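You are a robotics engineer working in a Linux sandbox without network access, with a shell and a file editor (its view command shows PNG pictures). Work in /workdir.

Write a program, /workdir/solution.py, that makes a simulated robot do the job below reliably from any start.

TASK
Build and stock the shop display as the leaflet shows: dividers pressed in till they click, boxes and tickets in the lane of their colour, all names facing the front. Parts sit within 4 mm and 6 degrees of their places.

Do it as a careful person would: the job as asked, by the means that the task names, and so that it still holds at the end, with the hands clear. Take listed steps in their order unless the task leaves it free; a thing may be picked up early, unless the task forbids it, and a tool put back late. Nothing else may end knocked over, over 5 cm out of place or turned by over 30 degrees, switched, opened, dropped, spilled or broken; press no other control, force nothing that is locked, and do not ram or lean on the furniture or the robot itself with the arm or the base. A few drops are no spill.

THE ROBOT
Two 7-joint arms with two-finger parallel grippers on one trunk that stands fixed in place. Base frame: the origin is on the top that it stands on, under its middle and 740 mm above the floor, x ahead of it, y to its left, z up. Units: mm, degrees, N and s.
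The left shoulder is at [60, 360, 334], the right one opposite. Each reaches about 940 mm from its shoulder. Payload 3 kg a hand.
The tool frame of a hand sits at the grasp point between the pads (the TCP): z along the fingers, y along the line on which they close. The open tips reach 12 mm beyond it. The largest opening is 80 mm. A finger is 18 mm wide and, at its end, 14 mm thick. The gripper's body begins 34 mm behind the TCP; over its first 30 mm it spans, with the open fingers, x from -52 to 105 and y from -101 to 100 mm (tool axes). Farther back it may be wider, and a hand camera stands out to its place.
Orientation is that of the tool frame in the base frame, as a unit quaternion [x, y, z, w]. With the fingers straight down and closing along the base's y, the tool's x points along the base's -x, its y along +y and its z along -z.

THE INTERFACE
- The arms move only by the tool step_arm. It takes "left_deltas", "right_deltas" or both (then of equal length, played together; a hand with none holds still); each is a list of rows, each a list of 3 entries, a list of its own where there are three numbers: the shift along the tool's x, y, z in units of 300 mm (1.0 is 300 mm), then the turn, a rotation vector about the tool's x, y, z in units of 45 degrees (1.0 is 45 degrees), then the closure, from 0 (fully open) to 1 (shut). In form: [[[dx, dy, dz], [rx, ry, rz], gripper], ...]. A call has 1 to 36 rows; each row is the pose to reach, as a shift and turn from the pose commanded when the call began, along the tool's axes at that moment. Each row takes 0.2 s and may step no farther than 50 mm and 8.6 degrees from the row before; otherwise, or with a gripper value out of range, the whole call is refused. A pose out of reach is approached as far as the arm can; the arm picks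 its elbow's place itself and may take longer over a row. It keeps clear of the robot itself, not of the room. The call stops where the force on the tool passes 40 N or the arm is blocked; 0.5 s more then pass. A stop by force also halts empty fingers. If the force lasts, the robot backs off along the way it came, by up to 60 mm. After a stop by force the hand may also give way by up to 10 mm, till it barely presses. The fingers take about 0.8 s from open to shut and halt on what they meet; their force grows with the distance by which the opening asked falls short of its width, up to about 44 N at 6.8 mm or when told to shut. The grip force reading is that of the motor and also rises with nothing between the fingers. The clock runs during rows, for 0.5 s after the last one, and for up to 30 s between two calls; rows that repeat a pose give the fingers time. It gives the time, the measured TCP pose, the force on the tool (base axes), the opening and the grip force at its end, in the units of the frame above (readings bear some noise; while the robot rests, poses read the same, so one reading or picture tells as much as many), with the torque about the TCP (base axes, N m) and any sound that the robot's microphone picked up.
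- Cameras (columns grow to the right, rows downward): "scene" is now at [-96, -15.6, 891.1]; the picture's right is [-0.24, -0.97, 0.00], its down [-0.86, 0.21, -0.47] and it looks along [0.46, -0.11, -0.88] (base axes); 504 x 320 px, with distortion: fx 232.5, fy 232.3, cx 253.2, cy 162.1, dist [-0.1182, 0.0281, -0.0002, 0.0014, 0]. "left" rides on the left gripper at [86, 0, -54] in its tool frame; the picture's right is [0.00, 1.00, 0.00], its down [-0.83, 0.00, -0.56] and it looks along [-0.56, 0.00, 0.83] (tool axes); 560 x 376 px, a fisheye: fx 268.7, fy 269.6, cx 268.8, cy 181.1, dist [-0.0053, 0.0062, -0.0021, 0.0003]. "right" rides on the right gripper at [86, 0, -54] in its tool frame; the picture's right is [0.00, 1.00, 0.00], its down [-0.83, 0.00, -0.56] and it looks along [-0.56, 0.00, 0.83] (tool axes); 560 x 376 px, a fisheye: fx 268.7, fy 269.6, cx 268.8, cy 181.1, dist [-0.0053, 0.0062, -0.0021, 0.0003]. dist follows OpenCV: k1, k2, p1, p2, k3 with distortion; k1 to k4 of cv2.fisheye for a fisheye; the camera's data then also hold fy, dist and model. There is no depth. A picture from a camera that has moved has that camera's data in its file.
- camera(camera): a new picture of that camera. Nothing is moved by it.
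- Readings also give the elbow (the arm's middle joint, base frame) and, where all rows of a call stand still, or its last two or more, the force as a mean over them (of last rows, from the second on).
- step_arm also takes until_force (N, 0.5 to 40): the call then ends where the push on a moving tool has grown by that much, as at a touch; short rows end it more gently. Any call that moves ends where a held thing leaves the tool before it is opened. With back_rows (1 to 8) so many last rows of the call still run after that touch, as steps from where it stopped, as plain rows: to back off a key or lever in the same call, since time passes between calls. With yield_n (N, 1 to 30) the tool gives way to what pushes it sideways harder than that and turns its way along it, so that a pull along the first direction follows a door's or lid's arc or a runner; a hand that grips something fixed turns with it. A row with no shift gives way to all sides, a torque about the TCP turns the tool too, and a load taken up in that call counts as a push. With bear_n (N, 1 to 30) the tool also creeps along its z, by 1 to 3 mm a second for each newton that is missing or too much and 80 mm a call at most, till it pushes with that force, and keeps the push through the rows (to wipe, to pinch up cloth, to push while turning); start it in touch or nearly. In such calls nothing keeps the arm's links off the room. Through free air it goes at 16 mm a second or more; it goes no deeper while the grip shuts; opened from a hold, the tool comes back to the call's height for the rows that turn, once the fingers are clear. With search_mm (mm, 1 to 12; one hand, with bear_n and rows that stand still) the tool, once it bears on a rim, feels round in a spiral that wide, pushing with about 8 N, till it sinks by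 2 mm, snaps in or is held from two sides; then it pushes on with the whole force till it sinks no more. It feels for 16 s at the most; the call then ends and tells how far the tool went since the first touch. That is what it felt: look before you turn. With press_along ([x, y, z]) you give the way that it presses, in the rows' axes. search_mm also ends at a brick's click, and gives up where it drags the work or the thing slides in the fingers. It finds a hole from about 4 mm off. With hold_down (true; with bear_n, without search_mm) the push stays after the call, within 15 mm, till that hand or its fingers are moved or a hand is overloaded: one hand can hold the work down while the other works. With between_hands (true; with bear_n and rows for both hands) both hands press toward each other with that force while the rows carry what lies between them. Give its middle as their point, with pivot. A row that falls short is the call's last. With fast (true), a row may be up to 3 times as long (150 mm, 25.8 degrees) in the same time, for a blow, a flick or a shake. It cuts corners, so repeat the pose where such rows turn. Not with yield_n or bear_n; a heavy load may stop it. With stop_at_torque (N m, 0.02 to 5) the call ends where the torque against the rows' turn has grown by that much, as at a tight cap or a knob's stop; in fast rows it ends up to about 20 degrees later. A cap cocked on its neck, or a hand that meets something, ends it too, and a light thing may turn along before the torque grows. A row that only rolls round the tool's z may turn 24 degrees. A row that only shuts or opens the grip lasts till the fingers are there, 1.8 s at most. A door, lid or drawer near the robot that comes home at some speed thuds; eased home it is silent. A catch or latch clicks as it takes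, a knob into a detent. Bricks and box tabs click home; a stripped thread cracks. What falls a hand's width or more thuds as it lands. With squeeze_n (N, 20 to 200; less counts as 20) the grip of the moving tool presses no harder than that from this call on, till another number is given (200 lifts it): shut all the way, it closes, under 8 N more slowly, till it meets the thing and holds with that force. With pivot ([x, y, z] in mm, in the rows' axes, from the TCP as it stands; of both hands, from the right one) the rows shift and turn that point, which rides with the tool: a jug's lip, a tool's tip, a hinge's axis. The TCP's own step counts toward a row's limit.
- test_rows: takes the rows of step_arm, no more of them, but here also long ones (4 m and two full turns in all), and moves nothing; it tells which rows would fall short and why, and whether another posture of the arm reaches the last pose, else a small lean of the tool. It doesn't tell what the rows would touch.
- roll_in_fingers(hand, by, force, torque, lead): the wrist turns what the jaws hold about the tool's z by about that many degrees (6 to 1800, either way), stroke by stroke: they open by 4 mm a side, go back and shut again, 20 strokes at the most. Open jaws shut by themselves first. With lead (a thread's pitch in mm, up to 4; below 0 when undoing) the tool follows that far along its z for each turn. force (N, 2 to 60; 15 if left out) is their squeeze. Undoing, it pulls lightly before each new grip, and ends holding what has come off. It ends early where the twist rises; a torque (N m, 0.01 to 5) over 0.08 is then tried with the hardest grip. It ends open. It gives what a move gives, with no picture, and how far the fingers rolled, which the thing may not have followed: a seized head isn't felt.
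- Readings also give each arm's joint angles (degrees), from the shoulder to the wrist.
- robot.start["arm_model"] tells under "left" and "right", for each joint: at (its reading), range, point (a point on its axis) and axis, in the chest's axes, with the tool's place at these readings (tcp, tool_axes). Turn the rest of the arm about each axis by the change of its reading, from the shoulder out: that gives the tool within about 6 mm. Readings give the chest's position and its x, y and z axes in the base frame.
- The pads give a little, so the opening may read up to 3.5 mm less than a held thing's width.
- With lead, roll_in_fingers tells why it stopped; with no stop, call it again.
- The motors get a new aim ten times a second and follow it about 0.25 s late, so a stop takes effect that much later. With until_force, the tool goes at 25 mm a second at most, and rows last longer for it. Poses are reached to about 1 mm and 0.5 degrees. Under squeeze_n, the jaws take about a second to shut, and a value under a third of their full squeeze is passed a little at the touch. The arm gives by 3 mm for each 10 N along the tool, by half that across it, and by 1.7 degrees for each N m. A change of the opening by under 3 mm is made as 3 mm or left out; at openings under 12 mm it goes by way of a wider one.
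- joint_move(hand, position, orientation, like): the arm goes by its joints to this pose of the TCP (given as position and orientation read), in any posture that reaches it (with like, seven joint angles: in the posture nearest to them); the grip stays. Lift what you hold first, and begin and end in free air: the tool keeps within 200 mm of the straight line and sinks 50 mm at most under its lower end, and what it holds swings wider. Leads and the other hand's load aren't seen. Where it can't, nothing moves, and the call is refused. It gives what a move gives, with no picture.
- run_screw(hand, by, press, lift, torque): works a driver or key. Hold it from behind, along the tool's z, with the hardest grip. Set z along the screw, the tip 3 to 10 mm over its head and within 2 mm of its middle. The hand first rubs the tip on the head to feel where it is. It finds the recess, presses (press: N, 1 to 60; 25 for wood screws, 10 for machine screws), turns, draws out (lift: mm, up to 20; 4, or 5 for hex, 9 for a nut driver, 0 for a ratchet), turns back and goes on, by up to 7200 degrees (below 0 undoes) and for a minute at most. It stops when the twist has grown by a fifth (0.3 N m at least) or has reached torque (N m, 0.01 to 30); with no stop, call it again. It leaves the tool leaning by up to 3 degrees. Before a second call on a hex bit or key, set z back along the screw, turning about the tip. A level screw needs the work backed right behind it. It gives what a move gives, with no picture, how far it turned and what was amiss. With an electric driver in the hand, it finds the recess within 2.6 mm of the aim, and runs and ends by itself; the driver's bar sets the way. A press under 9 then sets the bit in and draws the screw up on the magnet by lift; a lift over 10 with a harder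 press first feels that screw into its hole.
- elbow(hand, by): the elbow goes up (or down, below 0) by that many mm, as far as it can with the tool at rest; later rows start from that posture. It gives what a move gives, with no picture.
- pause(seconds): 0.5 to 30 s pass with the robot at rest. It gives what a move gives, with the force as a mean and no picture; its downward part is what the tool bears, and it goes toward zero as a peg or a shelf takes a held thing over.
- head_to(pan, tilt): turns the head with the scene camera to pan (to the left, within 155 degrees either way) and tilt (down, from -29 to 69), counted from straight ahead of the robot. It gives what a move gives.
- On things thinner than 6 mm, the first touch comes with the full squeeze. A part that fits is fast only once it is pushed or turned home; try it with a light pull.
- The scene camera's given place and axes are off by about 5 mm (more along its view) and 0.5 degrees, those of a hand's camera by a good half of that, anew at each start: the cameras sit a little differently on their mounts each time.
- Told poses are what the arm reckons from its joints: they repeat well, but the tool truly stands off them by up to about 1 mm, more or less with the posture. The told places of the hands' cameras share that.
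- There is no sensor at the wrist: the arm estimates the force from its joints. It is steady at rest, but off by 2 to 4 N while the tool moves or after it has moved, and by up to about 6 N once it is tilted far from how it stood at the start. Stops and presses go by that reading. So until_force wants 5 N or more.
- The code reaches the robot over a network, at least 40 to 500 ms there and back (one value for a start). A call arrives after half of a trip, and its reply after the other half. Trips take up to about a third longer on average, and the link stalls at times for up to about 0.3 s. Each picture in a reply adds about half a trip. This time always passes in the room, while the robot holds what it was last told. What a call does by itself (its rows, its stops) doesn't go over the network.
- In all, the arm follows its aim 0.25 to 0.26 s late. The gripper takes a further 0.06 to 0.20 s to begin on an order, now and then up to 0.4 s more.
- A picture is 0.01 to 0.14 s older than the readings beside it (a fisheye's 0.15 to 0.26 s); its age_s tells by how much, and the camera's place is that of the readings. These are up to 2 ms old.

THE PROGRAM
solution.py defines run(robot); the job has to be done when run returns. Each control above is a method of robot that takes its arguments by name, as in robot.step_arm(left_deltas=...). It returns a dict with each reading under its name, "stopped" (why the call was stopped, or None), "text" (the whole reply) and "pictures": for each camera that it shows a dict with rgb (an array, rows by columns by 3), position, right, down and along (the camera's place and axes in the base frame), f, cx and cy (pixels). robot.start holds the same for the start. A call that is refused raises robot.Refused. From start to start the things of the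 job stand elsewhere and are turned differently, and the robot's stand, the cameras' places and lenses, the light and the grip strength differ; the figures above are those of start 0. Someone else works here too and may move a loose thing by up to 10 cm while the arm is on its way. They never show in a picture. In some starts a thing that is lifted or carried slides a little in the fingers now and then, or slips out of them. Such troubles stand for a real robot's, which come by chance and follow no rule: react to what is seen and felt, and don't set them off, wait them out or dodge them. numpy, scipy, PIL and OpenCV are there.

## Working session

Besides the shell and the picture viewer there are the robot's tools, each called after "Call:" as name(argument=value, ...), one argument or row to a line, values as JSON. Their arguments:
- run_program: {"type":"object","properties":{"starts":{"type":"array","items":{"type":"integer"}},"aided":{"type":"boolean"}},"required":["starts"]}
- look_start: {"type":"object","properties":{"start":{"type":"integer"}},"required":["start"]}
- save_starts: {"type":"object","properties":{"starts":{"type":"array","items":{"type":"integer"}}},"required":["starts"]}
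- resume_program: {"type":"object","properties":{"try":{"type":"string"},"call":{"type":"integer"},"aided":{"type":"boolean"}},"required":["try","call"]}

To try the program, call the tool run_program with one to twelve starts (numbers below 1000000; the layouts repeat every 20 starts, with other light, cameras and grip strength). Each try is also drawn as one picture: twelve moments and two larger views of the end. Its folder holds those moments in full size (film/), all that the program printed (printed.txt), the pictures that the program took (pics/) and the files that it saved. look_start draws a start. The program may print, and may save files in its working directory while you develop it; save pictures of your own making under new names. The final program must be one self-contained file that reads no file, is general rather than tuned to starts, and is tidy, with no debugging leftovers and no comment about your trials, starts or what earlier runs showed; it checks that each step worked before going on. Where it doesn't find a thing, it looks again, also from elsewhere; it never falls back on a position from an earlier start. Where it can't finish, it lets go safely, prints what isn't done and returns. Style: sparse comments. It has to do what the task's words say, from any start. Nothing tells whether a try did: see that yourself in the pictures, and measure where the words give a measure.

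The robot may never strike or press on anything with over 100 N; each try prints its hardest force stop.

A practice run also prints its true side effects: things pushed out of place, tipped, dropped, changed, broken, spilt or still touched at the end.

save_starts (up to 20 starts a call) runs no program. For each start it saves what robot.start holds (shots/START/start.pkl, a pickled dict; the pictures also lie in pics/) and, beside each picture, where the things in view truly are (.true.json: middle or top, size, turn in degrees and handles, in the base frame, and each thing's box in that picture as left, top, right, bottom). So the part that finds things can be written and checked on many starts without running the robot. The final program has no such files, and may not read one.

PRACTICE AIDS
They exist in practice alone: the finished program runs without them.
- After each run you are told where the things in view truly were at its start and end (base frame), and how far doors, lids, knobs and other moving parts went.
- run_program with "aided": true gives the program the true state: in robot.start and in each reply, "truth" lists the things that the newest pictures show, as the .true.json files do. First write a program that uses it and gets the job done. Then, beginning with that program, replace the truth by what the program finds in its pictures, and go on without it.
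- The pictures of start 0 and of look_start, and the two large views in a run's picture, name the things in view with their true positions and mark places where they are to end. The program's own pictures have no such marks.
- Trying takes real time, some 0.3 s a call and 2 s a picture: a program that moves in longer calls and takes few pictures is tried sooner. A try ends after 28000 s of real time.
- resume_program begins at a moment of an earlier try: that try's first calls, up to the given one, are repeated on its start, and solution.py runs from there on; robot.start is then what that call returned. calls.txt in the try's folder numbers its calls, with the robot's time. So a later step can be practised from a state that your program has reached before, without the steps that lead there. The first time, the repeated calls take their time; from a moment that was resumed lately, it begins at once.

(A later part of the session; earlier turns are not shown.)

```bash
cd /workdir && cat src/a_geometry.py src/b_vision.py
```

```text
"""Builds and stocks the shop display: dividers, rail, boxes, back panel, tickets."""
from collections import Counter
from contextlib import suppress
from dataclasses import dataclass, replace
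from functools import lru_cache
from itertools import islice, pairwise, product

import cv2
import numpy as np
from scipy.ndimage import gaussian_filter1d
from scipy.spatial.transform import Rotation

X, Y, Z = np.eye(3)
DOWN = np.diag([-1.0, 1.0, -1.0])


class Trouble(Exception):
    """A step did not work; the caller looks again and retries."""


class Blocked(Trouble):
    """The arm cannot get there."""


class Misfit(Trouble):
    """A part does not fit where the base is thought to be."""


# ---------------------------------------------------------------- geometry

def rot(v):
    return cv2.Rodrigues(np.radians(np.asarray(v, float)))[0]


def rotvec(R):
    return Rotation.from_matrix(R[:3, :3]).as_rotvec(degrees=True)


def pose(t=(0, 0, 0), R=np.eye(3)):
    T = np.eye(4)
    T[:3, :3], T[:3, 3] = R, t
    return T


def inv(T):
    return pose(-T[:3, :3].T @ T[:3, 3], T[:3, :3].T)


def carry(T, points):
    return np.asarray(points, float) @ T[:3, :3].T + T[:3, 3]


def shifted(T, d):
    return pose(T[:3, 3] + d, T[:3, :3])


def at_height(T, z):
    return shifted(T, Z * (z - T[2, 3]))


def backed(T, distance):
    return shifted(T, -distance * T[:3, 2])


def raised(tool, distance):
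    """The tool, drawn up along the plane of its pads."""
    return shifted(tool, distance * unit(Z - tool[2, 1] * tool[:3, 1]))


def twist(v, about=np.zeros(3)):
    """Shift by v[:3] and turn by v[3:] about a point."""
    R = rot(v[3:])
    return pose(about + v[:3] - R @ about, R)


def unit(v):
    return v / (np.linalg.norm(v, axis=-1, keepdims=True) + 1e-9)


def cross(a, b):
    return np.array([a[1] * b[2] - a[2] * b[1], a[2] * b[0] - a[0] * b[2], a[0] * b[1] - a[1] * b[0]])


def angle(a, b):
    return np.degrees(np.arccos(np.clip(unit(a) @ unit(b), -1, 1)))


def heading(T):
    return np.degrees(np.arctan2(-T[0, 1], T[1, 1]))


def skew(T, frame):
    """How far T is from standing square to the frame, whichever way round."""
    return (heading(T) - heading(frame) + 90) % 180 - 90


def grid(*axes):
    return np.stack(np.meshgrid(*axes, indexing='ij'), -1).reshape(-1, len(axes))


def spread(lo, hi, step):
    return np.linspace(lo, hi, max(2, int(np.ceil((hi - lo) / step)) + 1))


class Prism:
    """A convex, anticlockwise (x, z) outline drawn out along y."""

    def __init__(self, outline, y0, y1):
        y0, y1 = sorted((y0, y1))
        p = np.array(outline, float)
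        n = len(p)
        self.corners = np.array([(x, y, z) for y in (y0, y1) for x, z in p])
        side = np.roll(p, -1, 0) - p
        self.normals = np.r_[unit(np.c_[side[:, 1], np.zeros(n), -side[:, 0]]), [-Y, Y]]
        self.offsets = np.r_[(self.normals[:n] * self.corners[:n]).sum(1), -y0, y1]
        self.edges = [e for i in range(n) for e in (
            (i, (i + 1) % n, i, n), (n + i, n + (i + 1) % n, i, n + 1), (i, n + i, i, (i - 1) % n))]


def block(x0, x1, y0, y1, z0, z1):
    (x0, x1), (z0, z1) = sorted((x0, x1)), sorted((z0, z1))
    return Prism([(x0, z0), (x1, z0), (x1, z1), (x0, z1)], y0, y1)


def drum(radius, y0, y1, middle=(0, 0)):
    turns = np.arange(16) * np.pi / 8
    return Prism(radius * np.c_[np.cos(turns), np.sin(turns)] + middle, y0, y1)


class Shape:
    """A union of prisms, with sample points on its edges."""

    def __init__(self, prisms, step=None):
        self.prisms = prisms
        corners = np.concatenate([p.corners for p in prisms])
        self.lo, self.hi = corners.min(0), corners.max(0)
        self.middle, self.radius = (self.lo + self.hi) / 2, np.linalg.norm(self.hi - self.lo) / 2
        self.corners = grid(*zip(self.lo, self.hi))
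        if step:
            self.sample_edges(step)

    def distance(self, points):
        return np.min([(points @ p.normals.T - p.offsets).max(-1) for p in self.prisms], 0)

    def sample_edges(self, step):
        rows = []
        for p in self.prisms:
            for a, b, f, g in p.edges:
                a, b = p.corners[a], p.corners[b]
                n = max(2, int(np.linalg.norm(b - a) / step))
                rows += [(a + (b - a) * (k + 0.5) / n, unit(b - a), p.normals[f], p.normals[g])
                         for k in range(n)]
        at, along, f, g = np.array(rows).transpose(1, 0, 2)
        t = (np.arange(24) + 0.5) * np.pi / 12
        ring = np.cos(t)[:, None, None] * f + np.sin(t)[:, None, None] * np.cross(along, f)
        buried = (self.distance(at + 0.2 * ring) < 0).sum(0)
        keep = (buried != 12) & (buried < 24)
        self.at, self.along, self.faces = at[keep], along[keep], np.stack([f, g])[:, keep]
        self.convex = buried[keep] < 12

    def hides(self, eye, points):
        d = points - eye
        near = 1 - 0.4 / np.linalg.norm(d, axis=1)
        hidden = np.zeros(len(points), bool)
        if not (np.linalg.norm(np.cross(unit(d), self.middle - eye), axis=1) < self.radius).any():
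            return hidden
        for p in self.prisms:
            rate = d @ p.normals.T + 1e-9
            t = (p.offsets - 0.05 - p.normals @ eye) / rate
            enter = np.where(rate < 0, t, -np.inf).max(1)
            leave = np.where(rate > 0, t, np.inf).min(1)
            hidden |= (enter < leave) & (enter < near) & (leave > 0)
        return hidden


# The kit. A part's x runs to its back, y to the left, z up from its foot.
LANES = {'teal': 54.0, 'orange': 0.0, 'purple': -54.0}
SLOTS = (81.0, 27.0, -27.0, -81.0)
BOARD = 9.0


def notched(height):
    cuts = [-91] + [y + s * 2.5 for y in sorted(SLOTS) for s in (-1, 1)] + [91]
    return [block(-2, 2, -91, 91, 14.3, height)] + [
        block(-2, 2, a, b, 0, 14.3) for a, b in zip(cuts[::2], cuts[1::2])]


def lane(y):
    return [block(-39.2, -6.2, y - 23.6, y + 23.6, 9, 21), block(-6.2, 39.2, y - 24.5, y + 24.5, 9, 44.4),
            block(-6.2, 1.6, y - 21.6, y + 21.6, 44.4, 50)]


BASE = Shape(
    [block(-62, 62, -96, 96, 0, 9)] + [b for y in LANES.values() for b in lane(y)]
    + [block(-39.2, 39.2, s * 84.6, s * 91, 9, 21) for s in (1, -1)]
    + [block(s * 53, s * 58, y - 2.8, y + 2.8, 9, 17) for s in (1, -1) for y in SLOTS], 4)
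DIVIDER = Shape(
    [Prism([(-39.5, 0), (39.5, 0), (39.5, 60), (34.6, 66), (-35.8, 41.8), (-39.5, 35.5)], -2, 2),
     block(-44.5, -39.5, -2, 2, 0, 14), block(39.5, 44.5, -2, 2, 0, 14),
     block(-52, -44.5, -2, 2, 0, 25.2), block(44.5, 52, -2, 2, 0, 38.5)], 2)
RAIL = Shape(notched(34) + [b for y in LANES.values() for b in (
    block(-9, -6, y - 23.5, y + 23.5, 0, 14), block(-6, -2, y - 23.5, y + 23.5, 0, 3))], 2.5)
FRAMED_RAIL = Shape(RAIL.prisms + [block(x, x + 3, -95, 95, 0, 4) for x in (-13, 3)]
                    + [block(-10, 3, y, y + 3, 0, 4) for y in (-95, 92)], 2.5)
PANEL = Shape(notched(152), 3)
BOX = Shape([block(-12.75, 12.75, -22.75, 22.75, 0, 71.8)], 2)
TICKET = Shape([block(-1.5, 1.5, -20, 20, 0, 38)], 1.5)
SHAPES = {
    'base': BASE, 'divider': DIVIDER, 'rail': RAIL, 'panel': PANEL, 'box': BOX, 'ticket': TICKET,
    'divider holder': Shape([block(a * 22, a * 38, b * 3, b * 7.4, 0, 14) for a in (1, -1) for b in (1, -1)], 2),
    'ticket holder': Shape([block(a * 2.4, a * 6.5, -18.6, 18.6, 0, 11.7) for a in (1, -1)], 1.5),
    'panel holder': Shape([block(a * 3, a * 8, b * 46, b * 64, 0, 14) for a in (1, -1) for b in (1, -1)], 2),
    # The kit's board and the shop's furniture, seen from the base.
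    'board': Shape([block(-140, 140, -400, 400, -9, -1)], 10),
    'furniture': Shape([Prism([(155, -9), (400, -9), (400, 265), (355, 265)], 60, 600),
                        drum(59, -640, -50, (310, 78)), block(243, 380, -75, -5, -9, -4),
                        Prism([(248, -9), (372, -9), (328, 98), (292, 98)], -55, -25),
                        block(-400, 600, -700, -640, -9, 900)], 15),
    'column': Shape([drum(106, 0, 480)], 40),
    'unseen': Shape([block(-150, 150, 140, 440, 0, 75), block(-150, 150, -440, -140, 0, 70),
                     block(85, 130, -440, -165, 0, 155)], 20),
    'pole': Shape([block(-60, 65, -60, 60, 0, 900)], 20)}

# The hand, in the tool's frame.
BODY = [(-19, 19, 101, -64, -34), (-25, 25, 101, -100, -64), (-52, -19, 25, -82, -42), (74, 105, 16, -86, -47),
        (25, 74, 8, -98, -68), (-45, 45, 45, -220, -100)]
MOUNT = pose((86.2, 0, -54.5), np.array([[0, -0.8269, -0.5624], [1, 0, 0], [0, -0.5624, 0.8269]]))


def fingers(opening, grow=0.0):
    return [block(-x - grow, x + grow, s * (opening / 2 + y0 - grow), s * (opening / 2 + y1 + grow),
                  z0 - grow, z1 + grow)
            for s in (1, -1) for x, y0, y1, z0, z1 in (
                (9, 0, 14, -6, 12), (10, 6, 21, -14, -6), (10.5, 8, 27, -34, -14))]


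@lru_cache(None)
def hand(opening):
    body = [block(x0 - 3, x1 + 3, -y - 3, y + 3, z0, z1 + 3) for x0, x1, y, z0, z1 in BODY]
    return Shape(body + fingers(opening), 6)


def hand_turn(yaw, tilt=0.0):
    """Fingers down, turned by yaw; a positive tilt lifts the camera's side."""
    return rot(Z * yaw) @ rot(Y * tilt) @ DOWN


def aimed(target, yaw, down, distance):
    """The tool pose whose camera looks at the target."""
    R = hand_turn(yaw, down - 55.8)
    return pose(np.asarray(target) - R @ (distance * MOUNT[:3, 2] + MOUNT[:3, 3]), R)


class Thing:
    def __init__(self, kind, T, colour=None, shape=None):
        self.kind, self.shape, self.pose = kind, shape or SHAPES[kind], T
        self.colour = colour or kind
        self.quality = self.seen = self.evidence = self.inside = self.plain = 0.0
        self.placed = self.handled = self.studied = False

    def at(self, T):
        return Thing(self.kind, T, self.colour, self.shape)

    @property
    def middle(self):
        return carry(self.pose, self.shape.middle)

    @property
    def upright(self):
        return self.pose[2, 2] > 0.985

    @property
    def flat(self):
        return np.abs(self.pose[2, :3]).max() > 0.9995

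    @property
    def heights(self):
        z = carry(self.pose, self.shape.at)[:, 2]
        return z.min(), z.max()

    def distance(self, points):
        return self.shape.distance(carry(inv(self.pose), points))

    def sits_at(self, T, within):
        return (np.linalg.norm(self.middle - self.at(T).middle) < within
                and np.linalg.norm(rotvec(self.pose @ inv(T))) < 5)

    def __str__(self):
        return self.kind if self.colour == self.kind else f'{self.colour} {self.kind}'


# ---------------------------------------------------------------- pictures

def ramp(x, lo, hi):
    return np.clip((x - lo) / (hi - lo), 0, 1)


def sample(image, uv):
    flat = np.ascontiguousarray(uv, np.float32).reshape(-1, 2)
    padded = np.resize(flat, (len(flat) // 1024 + 1, 1024, 2))
    out = cv2.remap(image, padded, None, cv2.INTER_LINEAR)
    return out.reshape(-1, *image.shape[2:])[:len(flat)].reshape(uv.shape[:-1] + image.shape[2:])


# The lanes' colours against grey: red over green and blue over green.
TINTS = {'teal': (-1, 0), 'orange': (0.6, -0.8), 'purple': (0.5, 0.85)}


class View:
    def __init__(self, picture, arm=None):
        self.arm, self.rgb = arm, picture['rgb']
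        axes = np.array([picture['right'], picture['down'], picture['along']]).T
        self.told = pose(picture['position'], Rotation.from_matrix(axes).as_matrix())
        self.focal = np.array([picture['f'], picture['fy']])
        self.centre = np.array([picture['cx'], picture['cy']])
        self.dist, self.fisheye = picture['dist'], picture['model'] == 'fisheye'
        soft = cv2.GaussianBlur(self.rgb.astype(np.float32), (0, 0), 0.7)
        self.tone = np.log(soft + 40)
        r, g, b = np.log(soft + 4).transpose(2, 0, 1)
        self.hue = np.dstack([r - g, b - g, (r + g + b) / 3])
        self.open = np.pad(np.ones(np.subtract(r.shape, 10), np.float32), 5)
        self.maps = {}
        if arm:
            rows, columns = np.indices(r.shape)
            palm = [block(-19, 20, y, y + 20, -64, -33) for y in range(-100, 100, 20)]
            self.open *= np.hypot(columns - self.centre[0], rows - self.centre[1]) < 280
            self.open *= 1 - self.cover(palm + fingers(arm.opening, 1.0), arm.tool, 2)

    def camera(self):
        return self.told @ self.arm.mount_error if self.arm else self.told

    def lens(self, p):
        k = self.dist
        r = np.hypot(p[..., 0], p[..., 1]) + 1e-9
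        if self.fisheye:
            t = np.minimum(np.arctan2(r, p[..., 2]), 1.6)
            bent = t * np.polyval([k[3], k[2], k[1], k[0], 1], t * t)
        else:
            t = r / np.maximum(p[..., 2], 1)
            bent = t * np.polyval([k[4], k[1], k[0], 1], t * t)
        return p[..., :2] * (bent / r)[..., None] * self.focal + self.centre

    def project(self, points):
        return self.lens(carry(inv(self.camera()), points))

    def cover(self, prisms, T, grow):
        mask = np.zeros(self.open.shape, np.uint8)
        t = np.linspace(0, 1, 9)[:, None, None]
        for p in prisms:
            a, b = p.corners[np.array(p.edges)[:, :2].T]
            uv = self.project(carry(T, (a + t * (b - a)).reshape(-1, 3)))
            cv2.fillConvexPoly(mask, cv2.convexHull(np.round(uv).astype(np.int32)), 1)
        return cv2.dilate(mask, np.ones((2 * grow + 1,) * 2, np.uint8))

    def shows(self, points, others):
        seen = sample(self.open, self.project(points)) > 0.99
        for thing in others:
            back = inv(thing.pose)
            seen &= ~thing.shape.hides(carry(back, self.camera()[:3, 3]), carry(back, points))
        return seen

    def wood(self):
        if self.arm and self.arm.wood is not None:
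            return self.arm.wood
        return np.median(self.hue[self.open > 0, :2], 0) + (0.18, -0.3)

    def likeness(self, colour):
        """How much each pixel looks like that colour, judged against the board's wood."""
        if colour not in self.maps:
            u, v = (self.hue[..., :2] - self.wood()).transpose(2, 0, 1)
            light = self.hue[..., 2]
            if colour == 'wood':
                like = ramp(-np.hypot(u, v), -0.16, -0.1)
            elif colour == 'header':
                like = ramp(u, 0.3, 0.6) * ramp(v, 0.1, 0.25)
            elif colour == 'teal':
                like = ramp(-u, 0.42, 0.6)
            elif colour == 'orange':
                like = ramp(u - v, 0.25, 0.45) * ramp(-v, 0.05, 0.2)
            elif colour == 'purple':
                like = ramp(v + 0.5 * u, 0.45, 0.62) * ramp(v - u, 0.25, 0.4)
            elif colour == 'panel':
                like = ramp(u + 0.4 * v, 0.02, 0.1) * ramp(v, 0.13, 0.22) * ramp(u - v, -0.5, -0.38)
            else:
                around = cv2.morphologyEx(light, cv2.MORPH_CLOSE, np.ones((35, 35), np.uint8))
                dull = ramp(-np.hypot(u + 0.15, v - 0.3), -0.5, -0.35)
                if colour == 'rail':
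                    grey = ramp(-np.hypot(u + 0.2, v - 0.37), -0.16, -0.09) * ramp(u + v, 0.07, 0.13)
< truncated lines 389-461 >
...s, camera=False):
        """Pixels that each edge shifts by, for each small move of the thing or the camera."""
        back = inv(self.view.camera())
        return np.array([((self.view.lens(carry(inv(M) @ back @ T if camera else back @ T @ M, self.at))
                           - self.uv) * self.normal).sum(1) for M in moves]).T


def best_offset(rates, response):
    rng = np.random.default_rng(0)
    best, rows = np.zeros((1, rates.shape[1])), np.arange(len(rates))
    for scale, blur in ((1.0, 4.0), (0.4, 2.5), (0.15, 1.2), (0.06, 0.7)):
        x = np.r_[best, best[rng.integers(len(best), size=1000)] + scale * rng.normal(size=(1000, best.shape[1]))]
        column = np.clip(np.round(2 * x @ rates.T).astype(int) + response.shape[1] // 2, 0, response.shape[1] - 1)
        score = gaussian_filter1d(response, blur, axis=1)[rows, column].mean(1) - 0.003 * (x ** 2).sum(1)
        best = x[np.argsort(-score)[:12]]
    return best[0]


def fit(thing, views, others, freedom, searches=1, calibrate=None):
    """Moves a copy of the thing onto the edges in the views. Each row of freedom is a likely twist."""
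    freedom = np.diag(freedom) if np.ndim(freedom) == 1 else freedom
    thing = thing.at(thing.pose)
    moves = [twist(0.1 * row) for row in freedom]
    mounting = np.diag([3, 3, 3, 0.4, 0.4, 0.4])
    drift = np.zeros(len(moves) + (6 if calibrate else 0))
    for within in [None] * searches + [2.5, 1.8, 1.3, 1.3]:
        edges = [Edges(view, thing, others, 3 if within else 28) for view in views]
        edges = [e for e in edges if len(e.at)]
        if sum(len(e.at) for e in edges) < 12:
            return thing
        rates = 10 * np.concatenate([e.rates(thing.pose, moves) for e in edges])
        if calibrate:
            rates = np.c_[rates, 10 * np.concatenate(
                [e.rates(thing.pose, [twist(0.1 * row) for row in mounting], True) for e in edges])]
        if within:
            offset, weight = np.concatenate([e.nearest(within) for e in edges], axis=1)
            x = np.zeros(len(drift))
            for _ in range(6):
                w = weight / (1 + ((offset - rates @ x) / (0.5 * within)) ** 2) ** 2
                x = np.linalg.solve(rates.T @ (rates * w[:, None]) + np.eye(len(x)), rates.T @ (w * offset) - drift)
        else:
            every = len(rates) // 700 + 1
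            x = best_offset(rates[::every], np.concatenate([e.response(thing.colour) for e in edges])[::every])
        drift += x
        thing.pose = thing.pose @ twist(x[:len(moves)] @ freedom)
        if calibrate:
            calibrate.mount_error = calibrate.mount_error @ twist(x[len(moves):] @ mounting)
    length = np.concatenate([np.minimum(e.length, 1) for e in edges])
    outline = length * np.concatenate([e.outline for e in edges])
    hit = (np.abs(offset - rates @ x) < 1.0) * ramp(weight / (length + 1e-9), 0, 0.3)
    thing.seen = outline.sum()
    thing.quality = hit @ outline / (thing.seen + 5)
    thing.evidence = (hit - 0.4) @ length
    if thing.kind != 'base':
        inside = np.concatenate([sample(e.view.likeness(thing.colour), e.uv - 2 * e.normal) for e in edges])
        thing.inside = inside @ outline / (thing.seen + 1e-9)
        thing.quality *= ramp(thing.inside, 0, 0.45)
    return thing


def standing(kind, colour, views, others, lo, hi, count):
    """Upright poses on the board where the views agree on the thing's colour, and not around it."""
    shape, cell = SHAPES[kind], 2.0
    levels = shape.hi[2] * np.array([0.3, 0.6, 0.9])
    xs, ys = (np.arange(lo[k], hi[k], cell) for k in (0, 1))
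    points = grid(xs, ys, BOARD + levels)
    votes, counts = 0, 0
    for view in views:
        free = view.open.copy()
        for thing in others:
            free *= 1 - view.cover(thing.shape.prisms, thing.pose, 1)
        both = sample(np.dstack([free * (2 * view.likeness(colour) - 1), free]), view.project(points))
        votes, counts = votes + both[:, 0], counts + both[:, 1]
    votes = (votes / (counts + 0.7)).reshape(len(xs), len(ys), -1).astype(np.float32)
    rest = pose(-shape.middle * (1, 1, 0))
    half = int(np.linalg.norm((shape.hi - shape.lo)[:2]) / 2 / cell) + 6
    span = cell * np.arange(-half, half + 1)
    gap = shape.distance(carry(inv(rest), grid(span, span, levels))).reshape(len(span), len(span), -1)
    inner, rim = ramp(-gap, -1, 0.5), (gap > 4) & (gap < 10)
    kernel = (inner / inner.sum() - 0.6 * rim / rim.sum()).astype(np.float32)
    yaws = np.arange(0, 360 if kind == 'divider' else 180, 180 // (half + 4))
    scores = []
    for yaw in yaws:
        turned = cv2.warpAffine(kernel, cv2.getRotationMatrix2D((half, half), int(yaw), 1), kernel.shape[:2])
        turned = turned.reshape(kernel.shape)
        scores.append(sum(cv2.filter2D(votes[..., k], -1, turned[..., k], borderType=cv2.BORDER_REPLICATE)
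                          for k in range(len(levels))))
    best, turn = np.max(scores, 0), yaws[np.argmax(scores, 0)]
    found = []
    while len(found) < count and best.max() > 0.28:
        i, j = np.unravel_index(best.argmax(), best.shape)
        found.append(Thing(kind, pose((xs[i], ys[j], BOARD), rot(Z * turn[i, j])) @ rest, colour))
        cv2.circle(best, (int(j), int(i)), 10, -1, -1)
    return found


def skin(shape, step):
    """Points on the faces of a shape's bounds, with normals as long as the area that each stands for."""
    size = shape.hi - shape.lo
    points, normals = [], []
    for (k, axis), sign in product(enumerate((X, Y, Z)), (-1, 1)):
        cells = np.where(axis, 1, np.ceil(size / step))
        at = shape.lo + (grid(*map(np.arange, cells)) + 0.5) * size / cells
        at = at[shape.distance(at) < 3] + sign * axis * size / 2
        points += list(at - shape.middle)
        normals += [sign * axis * size.prod() / size[k] / cells.prod()] * len(at)
    return np.array(points), np.array(normals)


def tumbled(kind, colour, views, others, furniture, lo, hi, count):
    """Poses, any way up, in which the thing's outline covers most of its colour and little else."""
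    shape, rng = SHAPES[kind], np.random.default_rng(0)
    at, normals = skin(shape, np.sqrt((shape.hi - shape.lo) @ np.roll(shape.hi - shape.lo, 1) / 45))
    maps = [view.votes(colour, others) for view in views]

    def score(turns, middles):
        R = turns.as_matrix().transpose(0, 2, 1)
        middles[:, 2] = np.maximum(middles[:, 2], -(at @ R)[..., 2].min(1))
        points = at @ R + middles[:, None]
        return sum((np.maximum((unit(view.camera()[:3, 3] - points) * (normals @ R)).sum(-1), 0)
                    * sample(votes, view.project(points))).sum(1) for view, votes in zip(views, maps))

    seeds = grid(np.arange(lo[0], hi[0], 5), np.arange(lo[1], hi[1], 5), np.arange(3, 100, 7))
    agreed = np.mean([sample(cv2.blur(votes, (9, 9)), view.project(seeds)) for view, votes in zip(views, maps)], 0)
    seeds, agreed = seeds[agreed > 0.2], (agreed - seeds[:, 2] / 1000)[agreed > 0.2]
    agreed[np.any([thing.distance(seeds) < 0 for thing in others + furniture], 0)] = 0
    found = []
    while len(found) < count and agreed.max(initial=0) > 0.2:
        seed = seeds[agreed.argmax()]
        turns = Rotation.from_quat(rng.normal(size=(3000, 4)))
        turns = Rotation.concatenate([turns[:1500], Rotation.from_rotvec(rng.uniform(0, 7, (1500, 1)) * Z)
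                                      * Rotation.create_group('O')[rng.integers(24, size=1500)]])
        middles = seed + rng.normal(size=(3000, 3)) * (0.35 * shape.radius, 0.35 * shape.radius, 5)
        for keep, scale in ((80, 1), (50, 0.8), (30, 0.6), (20, 0.4), (10, 0.25), (5, 0.15)):
            best = np.resize(np.argsort(-score(turns, middles))[:keep], 1000)
            noise = scale * rng.normal(size=(2, 1000, 3)) * (np.arange(1000) >= keep)[:, None]
            turns = Rotation.from_rotvec(8 / shape.radius * noise[0]) * turns[best]
            middles = middles[best] + 5 * noise[1]
        k = score(turns, middles).argmax()
        found.append(Thing(kind, pose(middles[k], turns[k].as_matrix()) @ pose(-shape.middle), colour))
        agreed[(found[-1].distance(seeds) < 10) | (np.linalg.norm(seeds - seed, axis=1) < 25)] = 0
    return found


STANDING = {'box': [4, 4, 0.7, 0.5, 0.5, 8], 'ticket': [3, 3, 0.5, 0.3, 0.5, 6], 'divider': [4, 3, 0.7, 2, 0.3, 3],
            'rail': [3, 5, 0.7, 0.3, 1, 2], 'panel': [4, 5, 0.7, 0.3, 3, 2]}
# What is printed on the parts: how much of each patch is inked, and where it lies.
PRINT = {'box': [(1.0, block(-14, -12, -19.5, 19.5, 23.8, 50.2)), (0.35, block(-14, -12, -18, 18, 57, 63.5)),
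                 (0.9, block(12, 14, -18.5, 18.5, 4.5, 27)), (0.15, block(12, 14, -19, 19, 33, 66)),
                 (0.35, block(-2.2, 2.2, -19, 19, 71, 73))]
         + [(0.8, block(-14, -12, y - 2.5, y + 2.5, 11.4, 16.4)) for y in (-13.8, -4.6, 4.6, 13.8)],
         'ticket': [(1.0, block(-2, -1, -16, 16, 21, 34.5)), (0.3, block(-2, -1, -14, 14, 13.5, 19))],
         'panel': [(1.0, block(-3, -1, -91, 91, 112, 152))]}


def twists_about(point, axes, sizes):
    """Shifts along and turns about three axes through a point."""
    rows = np.diag(np.asarray(sizes, float)).reshape(6, 2, 3) @ axes.T
    rows[:, 0] -= np.cross(np.radians(rows[:, 1]), point)
    return rows.reshape(6, 6)


def looseness(thing):
    """The twists by which a thing at rest may be off its supposed pose."""
    if thing.upright:
        return np.diag(STANDING[thing.kind])
    sizes = [4, 4, 0.7, 0.5, 0.5, 5] if thing.flat else [4, 4, 3, 4, 4, 5]
    return twists_about(thing.shape.middle, thing.pose[:3, :3].T, sizes)


def flips(thing):
    return [thing.pose @ twist(np.r_[0, 0, 0, v], thing.shape.middle) for v in (0 * Z, 180 * X, 180 * Z, 180 * Y)]


def laid_flat(thing, broad=False):
    """The thing as it would rest on its lowest face, or on a broad one, on the board or the table."""
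    axes = thing.pose[:3, :3].T[[np.argmin(thing.shape.hi - thing.shape.lo)] if broad else ...]
    up = max(np.r_[axes, -axes], key=lambda axis: axis[2])
    thing = thing.at(twist(np.r_[0, 0, 0, unit(np.cross(up, Z)) * angle(up, Z)], thing.middle) @ thing.pose)
    low = thing.heights[0]
    return thing.at(shifted(thing.pose, Z * (BOARD * (low > BOARD / 2) - low)))


def read_print(thing, views, others):
    """Turns a symmetric thing the way its print shows; also tells how plain that is, from 0 to 1."""
    shape, step = thing.shape, thing.shape.radius / 40
    at, normals = skin(shape, step)
    inner = ((np.abs(at) < shape.hi - shape.middle - 2) | (normals != 0)).all(1)
    at, normals = carry(thing.pose, at[inner] + shape.middle), unit(normals[inner]) @ thing.pose[:3, :3].T
    weight, ink = 1e-9, 0
    for view in views:
        sight = view.camera()[:3, 3] - at
        w = (ramp((unit(sight) * normals).sum(1), 0.15, 0.6) * ramp(step / np.linalg.norm(sight, axis=1), 0.001, 0.006)
             * view.shows(at, others) * (at[:, 2] > BOARD + 13 * thing.upright))
        if w.any():
            weight, ink = weight + w, ink + w * view.ink(thing.colour, view.project(at), w > 0)
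    poses = flips(thing)
    if thing.kind == 'ticket':
        poses += flips(thing.at(thing.pose @ twist(np.r_[0, 0, 0, 90 * X], shape.middle)))
    prints = np.array([sum(level * (Shape([patch]).distance(carry(inv(T), at)) < 0) for level, patch in PRINT[thing.kind])
                       for T in poses])
    misfit = (np.minimum(weight, 1) * (prints - ink / weight) ** 2).sum(1) - 25 * np.array([T[2, 2] for T in poses])
    best = misfit.argmin()
    difference = (np.minimum(weight, 1) * (prints - prints[best]) ** 2).sum(1)
    rivals = [k for k, T in enumerate(poses) if k != best and (T[2, 2] > 0.9 or poses[best][2, 2] < 0.9)]
    thing.pose = poses[best]
    return ((misfit - misfit[best]) / (difference + 60))[rivals].min()


def settle(guess, views, others):
    """Fits a thing from a rough pose, whichever way round; plain tells how sure that is."""
    kind = guess.kind
    if guess.upright and abs(guess.pose[2, 3] - BOARD) < 7:
        guess = laid_flat(guess)
    ways = [guess.pose] if kind in PRINT else flips(guess)[::2 if guess.upright else 1]
    fits = [fit(Thing(kind, T, guess.colour), views, others, looseness(guess), 2) for T in ways]
    if kind == 'rail' and guess.upright:
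        framed = (fit(Thing(kind, T, shape=FRAMED_RAIL), views, others, looseness(guess), 2) for T in ways)
        fits = [b if b.evidence > a.evidence and abs(skew(b.pose, others[0].pose)) < 2 else a
                for a, b in zip(fits, framed)]
    best, *rest = sorted(fits, key=lambda t: -t.evidence)
    if kind == 'ticket' and guess.upright:
        leaning = max((fit(best.at(best.pose @ twist(np.r_[0, 0, 0, lean * Y], 25 * Z)), views, others, looseness(best))
                       for lean in (8, -8)), key=lambda t: t.evidence)
        best = leaning if leaning.evidence > 1.15 * best.evidence else best
    flat = laid_flat(best)
    if not guess.upright and np.linalg.norm(flat.middle - best.middle) < 4 and np.abs(best.pose[2, :3]).max() > 0.99:
        flat = fit(flat, views, others, looseness(flat) / 2)
        best = flat if flat.evidence > 0.85 * best.evidence else best
    if rest:
        best.plain = 1 - rest[0].evidence / max(best.evidence, 1)
    return best


def sift(found, others, count):
    """The best fits that are clear of each other and of known things."""
    kept = []
    for thing in sorted(found, key=lambda t: -t.quality - 0.12 * t.upright):
        core = carry(thing.pose, (thing.shape.at + thing.shape.middle) / 2)
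        if thing.quality > 0.5 and all((other.distance(core) < 0).mean() < 0.05 for other in others + kept):
            kept.append(thing)
    return kept[:count]


def detect(kind, colour, views, others, furniture, lo, hi, count):
    found = [settle(guess, views, others) for guess in standing(kind, colour, views, others, lo, hi, count + 3)]
    sure = [thing for thing in sift(found, others + furniture, count) if thing.quality > 0.75]
    if len(sure) < count:
        found += [settle(guess, views, others + sure)
                  for guess in tumbled(kind, colour, views, others + sure, furniture, lo, hi, count - len(sure) + 2)]
    return sift(found, others + furniture, count)


def spot_base(view):
    """The base's rough pose, from its three coloured lanes."""
    places = grid(np.arange(150, 600, 4), np.arange(-350, 350, 4), [BOARD])
    best = (0.6, None)
    for yaw in range(-45, 46, 5):
        R = rot(Z * yaw)
        shares = []
        for colour, lane in LANES.items():
            tops = np.array([(x, lane + y, 21 if x < -6 else 44) for x in (-35, -20, 5, 20, 35) for y in (-18, 0, 18)])
            shares.append(sample(view.likeness(colour), view.project(places[:, None] + tops @ R.T)).mean(1))
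        score = np.mean(shares, 0) * (np.min(shares, 0) > 0.4) - abs(yaw) / 1000
        if score.max() > best[0]:
            best = score.max(), pose(places[score > score.max() - 0.03].mean(0), R)
    return best[1]
```

```bash
cd /workdir && sed -n 132,215p src/b_vision.py; cat src/c_arm.py
```

```text
            else:
                around = cv2.morphologyEx(light, cv2.MORPH_CLOSE, np.ones((35, 35), np.uint8))
                dull = ramp(-np.hypot(u + 0.15, v - 0.3), -0.5, -0.35)
                if colour == 'rail':
                    grey = ramp(-np.hypot(u + 0.2, v - 0.37), -0.16, -0.09) * ramp(u + v, 0.07, 0.13)
                    like = np.maximum(grey, ramp(around - light, 0.3, 0.7) * dull)
                else:
                    like = (ramp(v - 0.5 * u, 0.09, 0.18) * ramp(-np.abs(u + 0.45 * v), -0.13, -0.07)
                            * ramp(light - around, -0.9, -0.6) * dull)
            self.maps[colour] = like.astype(np.float32)
        return self.maps[colour]

    def ink(self, colour, uv, seen):
        """How far the print hides a part's own colour at these pixels."""
        if colour == 'panel':
            return sample(self.likeness('header'), uv)
        tint = sample(self.hue, uv)[:, :2] - self.wood() - (-0.2, 0.37)
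        depth = tint @ unit(np.array(TINTS[colour]))
        return 1 - ramp(depth / max(np.percentile(depth[seen], 85), 0.4), 0.25, 0.85)

    def votes(self, colour, others):
        """For or against a part of that colour at each pixel; neither where a known thing accounts for it."""
        like = np.maximum(self.likeness(colour), self.likeness('header') * (colour == 'panel'))
        like = cv2.morphologyEx(like, cv2.MORPH_CLOSE, np.ones((9, 9), np.uint8))
        pro, con = like * self.open, (1 - like) * self.open
        for thing in others:
            con *= 1 - self.cover(thing.shape.prisms, thing.pose, 1)
            if colour in LANES and thing.kind == 'base':
                pro *= 1 - self.cover(lane(LANES[colour]), thing.pose, 2)
            elif colour not in LANES or colour == thing.colour:
                pro *= 1 - self.cover(thing.shape.prisms, thing.pose, 2)
        return cv2.GaussianBlur(pro - con, (0, 0), 1.5)


class Edges:
    """The edges of a thing that a view should show, and the picture's profile across them."""

    def __init__(self, view, thing, others, reach):
        shape, T = thing.shape, thing.pose
        eye = carry(inv(T), view.camera()[:3, 3])
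        facing = ((eye - shape.at) * shape.faces).sum(-1) > 0
        clipped = thing.kind == 'ticket' and thing.upright and T[2, 3] < BOARD + 3
        k = np.flatnonzero(facing.any(0) & (shape.at[:, 2] > (13 if clipped else -1)))
        k = k[view.shows(carry(T, shape.at[k]), [thing] + others)]
        self.view, self.at = view, shape.at[k]
        self.outline = (shape.convex & ~facing.all(0))[k]
        self.uv = view.project(carry(T, self.at))
        along = view.project(carry(T, self.at + shape.along[k])) - self.uv
        self.length = np.linalg.norm(along, axis=1)
        along = unit(along)
        out = view.project(carry(T, self.at + 0.3 * shape.faces[:, k].sum(0))) - self.uv
        self.normal = along[:, ::-1] * (-1, 1)
        self.normal *= np.where((self.normal * out).sum(1) < 0, -1, 1)[:, None]
        self.steps = np.arange(-reach, reach + 0.1, 0.5)
        self.across = self.uv[:, None] + self.steps[:, None] * self.normal[:, None]
        strip = sum(sample(view.tone, self.across + s * along[:, None]) for s in (-1.5, 0, 1.5)) / 3
        self.strength = np.linalg.norm(np.gradient(strip, 0.5, axis=1), axis=2) * sample(view.open, self.across)

    def response(self, colour):
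        response = self.strength / (self.strength + 0.08)
        if colour != 'base':
            like = self.view.likeness(colour)
            step = 1.5 * self.normal[:, None]
            leaving = sample(like, self.across - step) - sample(like, self.across + step)
            response = response + 0.7 * self.outline[:, None] * leaving
        return response

    def nearest(self, within):
        """The offset of the strongest edge nearby, and its weight."""
        s = self.strength
        peak = (s[:, 1:-1] >= s[:, 2:]) & (s[:, 1:-1] > s[:, :-2])
        score = peak * s[:, 1:-1] * np.exp(-0.5 * (self.steps[1:-1] / (0.6 * within)) ** 2)
        j, i = score.argmax(1) + 1, np.arange(len(s))
        a, b, c = s[i, j - 1], s[i, j], s[i, j + 1]
        offset = self.steps[j] + np.clip(0.25 * (a - c) / (a - 2 * b + c - 1e-9), -0.5, 0.5)
        return offset, peak.any(1) * ramp(b, 0.02, 0.12) * np.minimum(self.length, 1)

    def rates(self, T, moves, camera=False):
        """Pixels that each edge shifts by, for each small move of the thing or the camera."""
        back = inv(self.view.camera())
        return np.array([((self.view.lens(carry(inv(M) @ back @ T if camera else back @ T @ M, self.at))
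                           - self.uv) * self.normal).sum(1) for M in moves]).T




# ---------------------------------------------------------------- arms

UPPER_ARM, FOREARM, FLANGE = 327, 393, 207


class Arm:
    def __init__(self, robot, name):
        self.robot, self.name = robot, name
        self.side = 1 if name == 'left' else -1
        self.shoulder = np.array([60.0, 360 * self.side, 334])
        self.home = self.aloft(135 if name == 'left' else 0)
        self.limit = -215 if name == 'left' else -360
        self.mount_error, self.wood, self.base = np.eye(4), None, None
        self.load, self.hold, self.width, self.origin = None, None, 0, None
        self.heard = ''
        self.read(robot.start)
        self.aim = self.tool
        self.asked = min(self.opening, 80.0)

    def read(self, reply):
        name = self.name
        self.tool = pose(reply[name + '_position'], Rotation.from_quat(reply[name + '_orientation']).as_matrix())
        self.force = np.array(reply[name + '_contact_force'])
        self.opening, self.sag = reply[name + '_grip_width'], abs(reply[name + '_joint angles'][2])
        self.heard += ' '.join(line for line in reply['text'].split('\n') if line.startswith('heard'))

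    def bearing(self, T):
        x, y, _ = backed(T, FLANGE)[:3, 3] - self.shoulder
        return np.degrees(np.arctan2(y, x))

    def split(self, T):
        """The tool's lean, its turn, and the turn's distance from the middle of the wrist's range."""
        axis = cross(-Z, T[:3, 2])
        lean = unit(axis) * np.degrees(np.arctan2(np.linalg.norm(axis), -T[2, 2]))
        middle = self.bearing(T) - 45 * self.side
        off = (heading(rot(-lean) @ T[:3, :3]) - middle + 180) % 360 - 180
        return lean, middle + off, off

    def stretch(self, T):
        flange = backed(T, FLANGE)[:3, 3] - self.shoulder
        out = unit(flange * (1, 1, 0))
        return np.linalg.norm(flange - 88 * unit(out - (out @ T[:3, 2]) * T[:3, 2]))

    def roll(self, T):
        """How far the last joint is from the middle of its range, with the elbow straight up."""
        flange = backed(T, FLANGE)[:3, 3] - self.shoulder
        hinge = unit(cross(Z, flange))
        for _ in range(3):
            wrist = flange - 88 * cross(T[:3, 2], hinge)
            far = np.clip(np.linalg.norm(wrist), 100, 715)
            dip = 12 + np.degrees(np.arccos((far ** 2 + FOREARM ** 2 - UPPER_ARM ** 2) / (2 * far * FOREARM)))
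            hinge = unit(cross(rot(dip * unit(cross(Z, wrist))) @ wrist, T[:3, 2]))
        rough = self.split(T)[2]
        roll = np.degrees(np.arctan2(-hinge @ T[:3, 0], hinge @ T[:3, 1])) + 45 * self.side
        return max(abs(rough), abs(rough + (roll - rough + 180) % 360 - 180))

    def reaches(self, T):
        return (T[2, 2] < -0.25 and T[1, 3] * self.side > self.limit and 220 < self.stretch(T) < 705
                and self.roll(T) < 155)

    def strain(self, T):
        return max(0, self.roll(T) - 125) / 20 + self.stretch(T) / 400

    def outward(self, T):
        """The pose, moved away from the shoulder if the elbow cannot fold that far."""
        for _ in range(30):
            if self.stretch(T) > 220:
                break
            T = shifted(T, 6 * unit((T[:3, 3] - self.shoulder) * (1, 1, 0)))
        return T

    def aloft(self, bearing, off=0.0):
        """An upright pose at the shoulder's height, in that direction from it."""
        return pose(self.shoulder + rot(Z * bearing) @ (430, 0, -14), hand_turn(bearing - 45 * self.side + off))

    def above(self, T):
        """The pose aloft that is nearest to T and clear of the wall."""
        bearing = np.clip(self.bearing(T), -60 if self.side > 0 else -20, 60)
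        return self.aloft(bearing, np.clip(self.split(T)[2], -140, 140))

    def line(self, A, B, step=35.0, turn=7.5):
        (lean0, yaw0, _), (lean1, yaw1, _) = self.split(A), self.split(B)
        d = B[:3, 3] - A[:3, 3]
        n = int(np.ceil(max(1, np.linalg.norm(d) / step,
                            np.hypot(np.linalg.norm(lean1 - lean0), yaw1 - yaw0) / turn)))
        return [pose(A[:3, 3] + d * t, rot(lean0 + (lean1 - lean0) * t) @ hand_turn(yaw0 + (yaw1 - yaw0) * t))
                for t in np.arange(1, n + 1) / n]

    def through(self, goals, step=35.0, turn=7.5):
        return [T for A, B in pairwise([self.aim, *goals]) for T in self.line(A, B, step, turn)]

    def rows(self, path):
        back, rows, turn = inv(self.aim), [], np.zeros(3)
        for D in (back @ T for T in path):
            v = rotvec(D)
            turn = min(v, v - 360 * unit(v), key=lambda w: np.linalg.norm(w - turn))
            rows.append([list(D[:3, 3] / 300), list(turn / 45), float(1 - self.asked / 80)])
        return {self.name + '_deltas': rows}

    def manages(self, goals):
        """Asks the robot whether the arm gets through these poses."""
        path = self.through(goals, 200, 45)
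        try:
            return 'short' not in self.robot.test_rows(**self.rows(path))['text']
        except self.robot.Refused:
            return False

    def play(self, path, touching=False, **options):
        """Runs through the poses; True if the guard on the force ended the move."""
        while path:
            back = inv(self.aim)
            n = next((k for k, T in enumerate(path[:36]) if np.linalg.norm(rotvec(back @ T)) > 165), 36)
            part, path = path[:n], path[n:]
            reply = self.robot.step_arm(**self.rows(part), **options)
            self.read(reply)
            start, self.aim = self.aim, part[-1]
            miss = self.tool[:3, 3] - self.aim[:3, 3]
            lean = rotvec(self.tool @ inv(self.aim))
            if reply['stopped']:
                self.aim = self.tool
                if 'until_force' in options and 'the force on the tool' in reply['stopped']:
                    return True
                raise (Blocked if 'blocked' in reply['stopped'] else Trouble)(reply['stopped'].split(';')[0])
            if touching:
                if 'out of reach' in reply['text']:
                    self.aim = self.tool
                    break
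                continue
            if np.linalg.norm(miss) > 5 or np.linalg.norm(lean) > 3:
                self.aim = self.tool
                raise Blocked(f'the {self.name} arm fell short')
            # Rows count from the commanded pose, which is only known through the readings.
            gain = min(1.0, 0.4 + np.linalg.norm(self.aim[:3, 3] - start[:3, 3]) / 300)
            self.aim = pose(self.aim[:3, 3] + gain * miss, rot(0.3 * lean) @ self.aim[:3, :3])
        return False

    def move(self, *goals, step=35.0, **options):
        return self.play(self.through([T for goal in goals for T in (goal, goal)], step), **options)

    def swing(self, T):
        """Goes by the joints, into the posture with the elbow straight up."""
        if abs(self.bearing(T) - self.bearing(self.aim)) > 105:
            self.swing(self.aloft((self.bearing(T) + self.bearing(self.aim)) / 2))
        like = [-self.side * self.bearing(T), 0, 0, 140, 0, 45, self.side * self.split(T)[2] - 45]
        try:
            reply = self.robot.joint_move(hand=self.name, position=list(T[:3, 3]), like=like,
                                          orientation=list(Rotation.from_matrix(T[:3, :3]).as_quat()))
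        except self.robot.Refused:
            raise Blocked(f'the {self.name} arm cannot swing round') from None
        self.read(reply)
        self.aim = self.tool if reply['stopped'] else T
        if reply['stopped']:
            raise Blocked(reply['stopped'].split(';')[0])

    def grip(self, opening, **options):
        self.asked = opening
        self.play([self.aim] * 2, touching=True, **options)

    def holds(self):
        return self.opening > max(self.width - 4, 1.5)

    def look(self):
        return View(self.robot.camera(camera=self.name)['pictures'][self.name], self)
```

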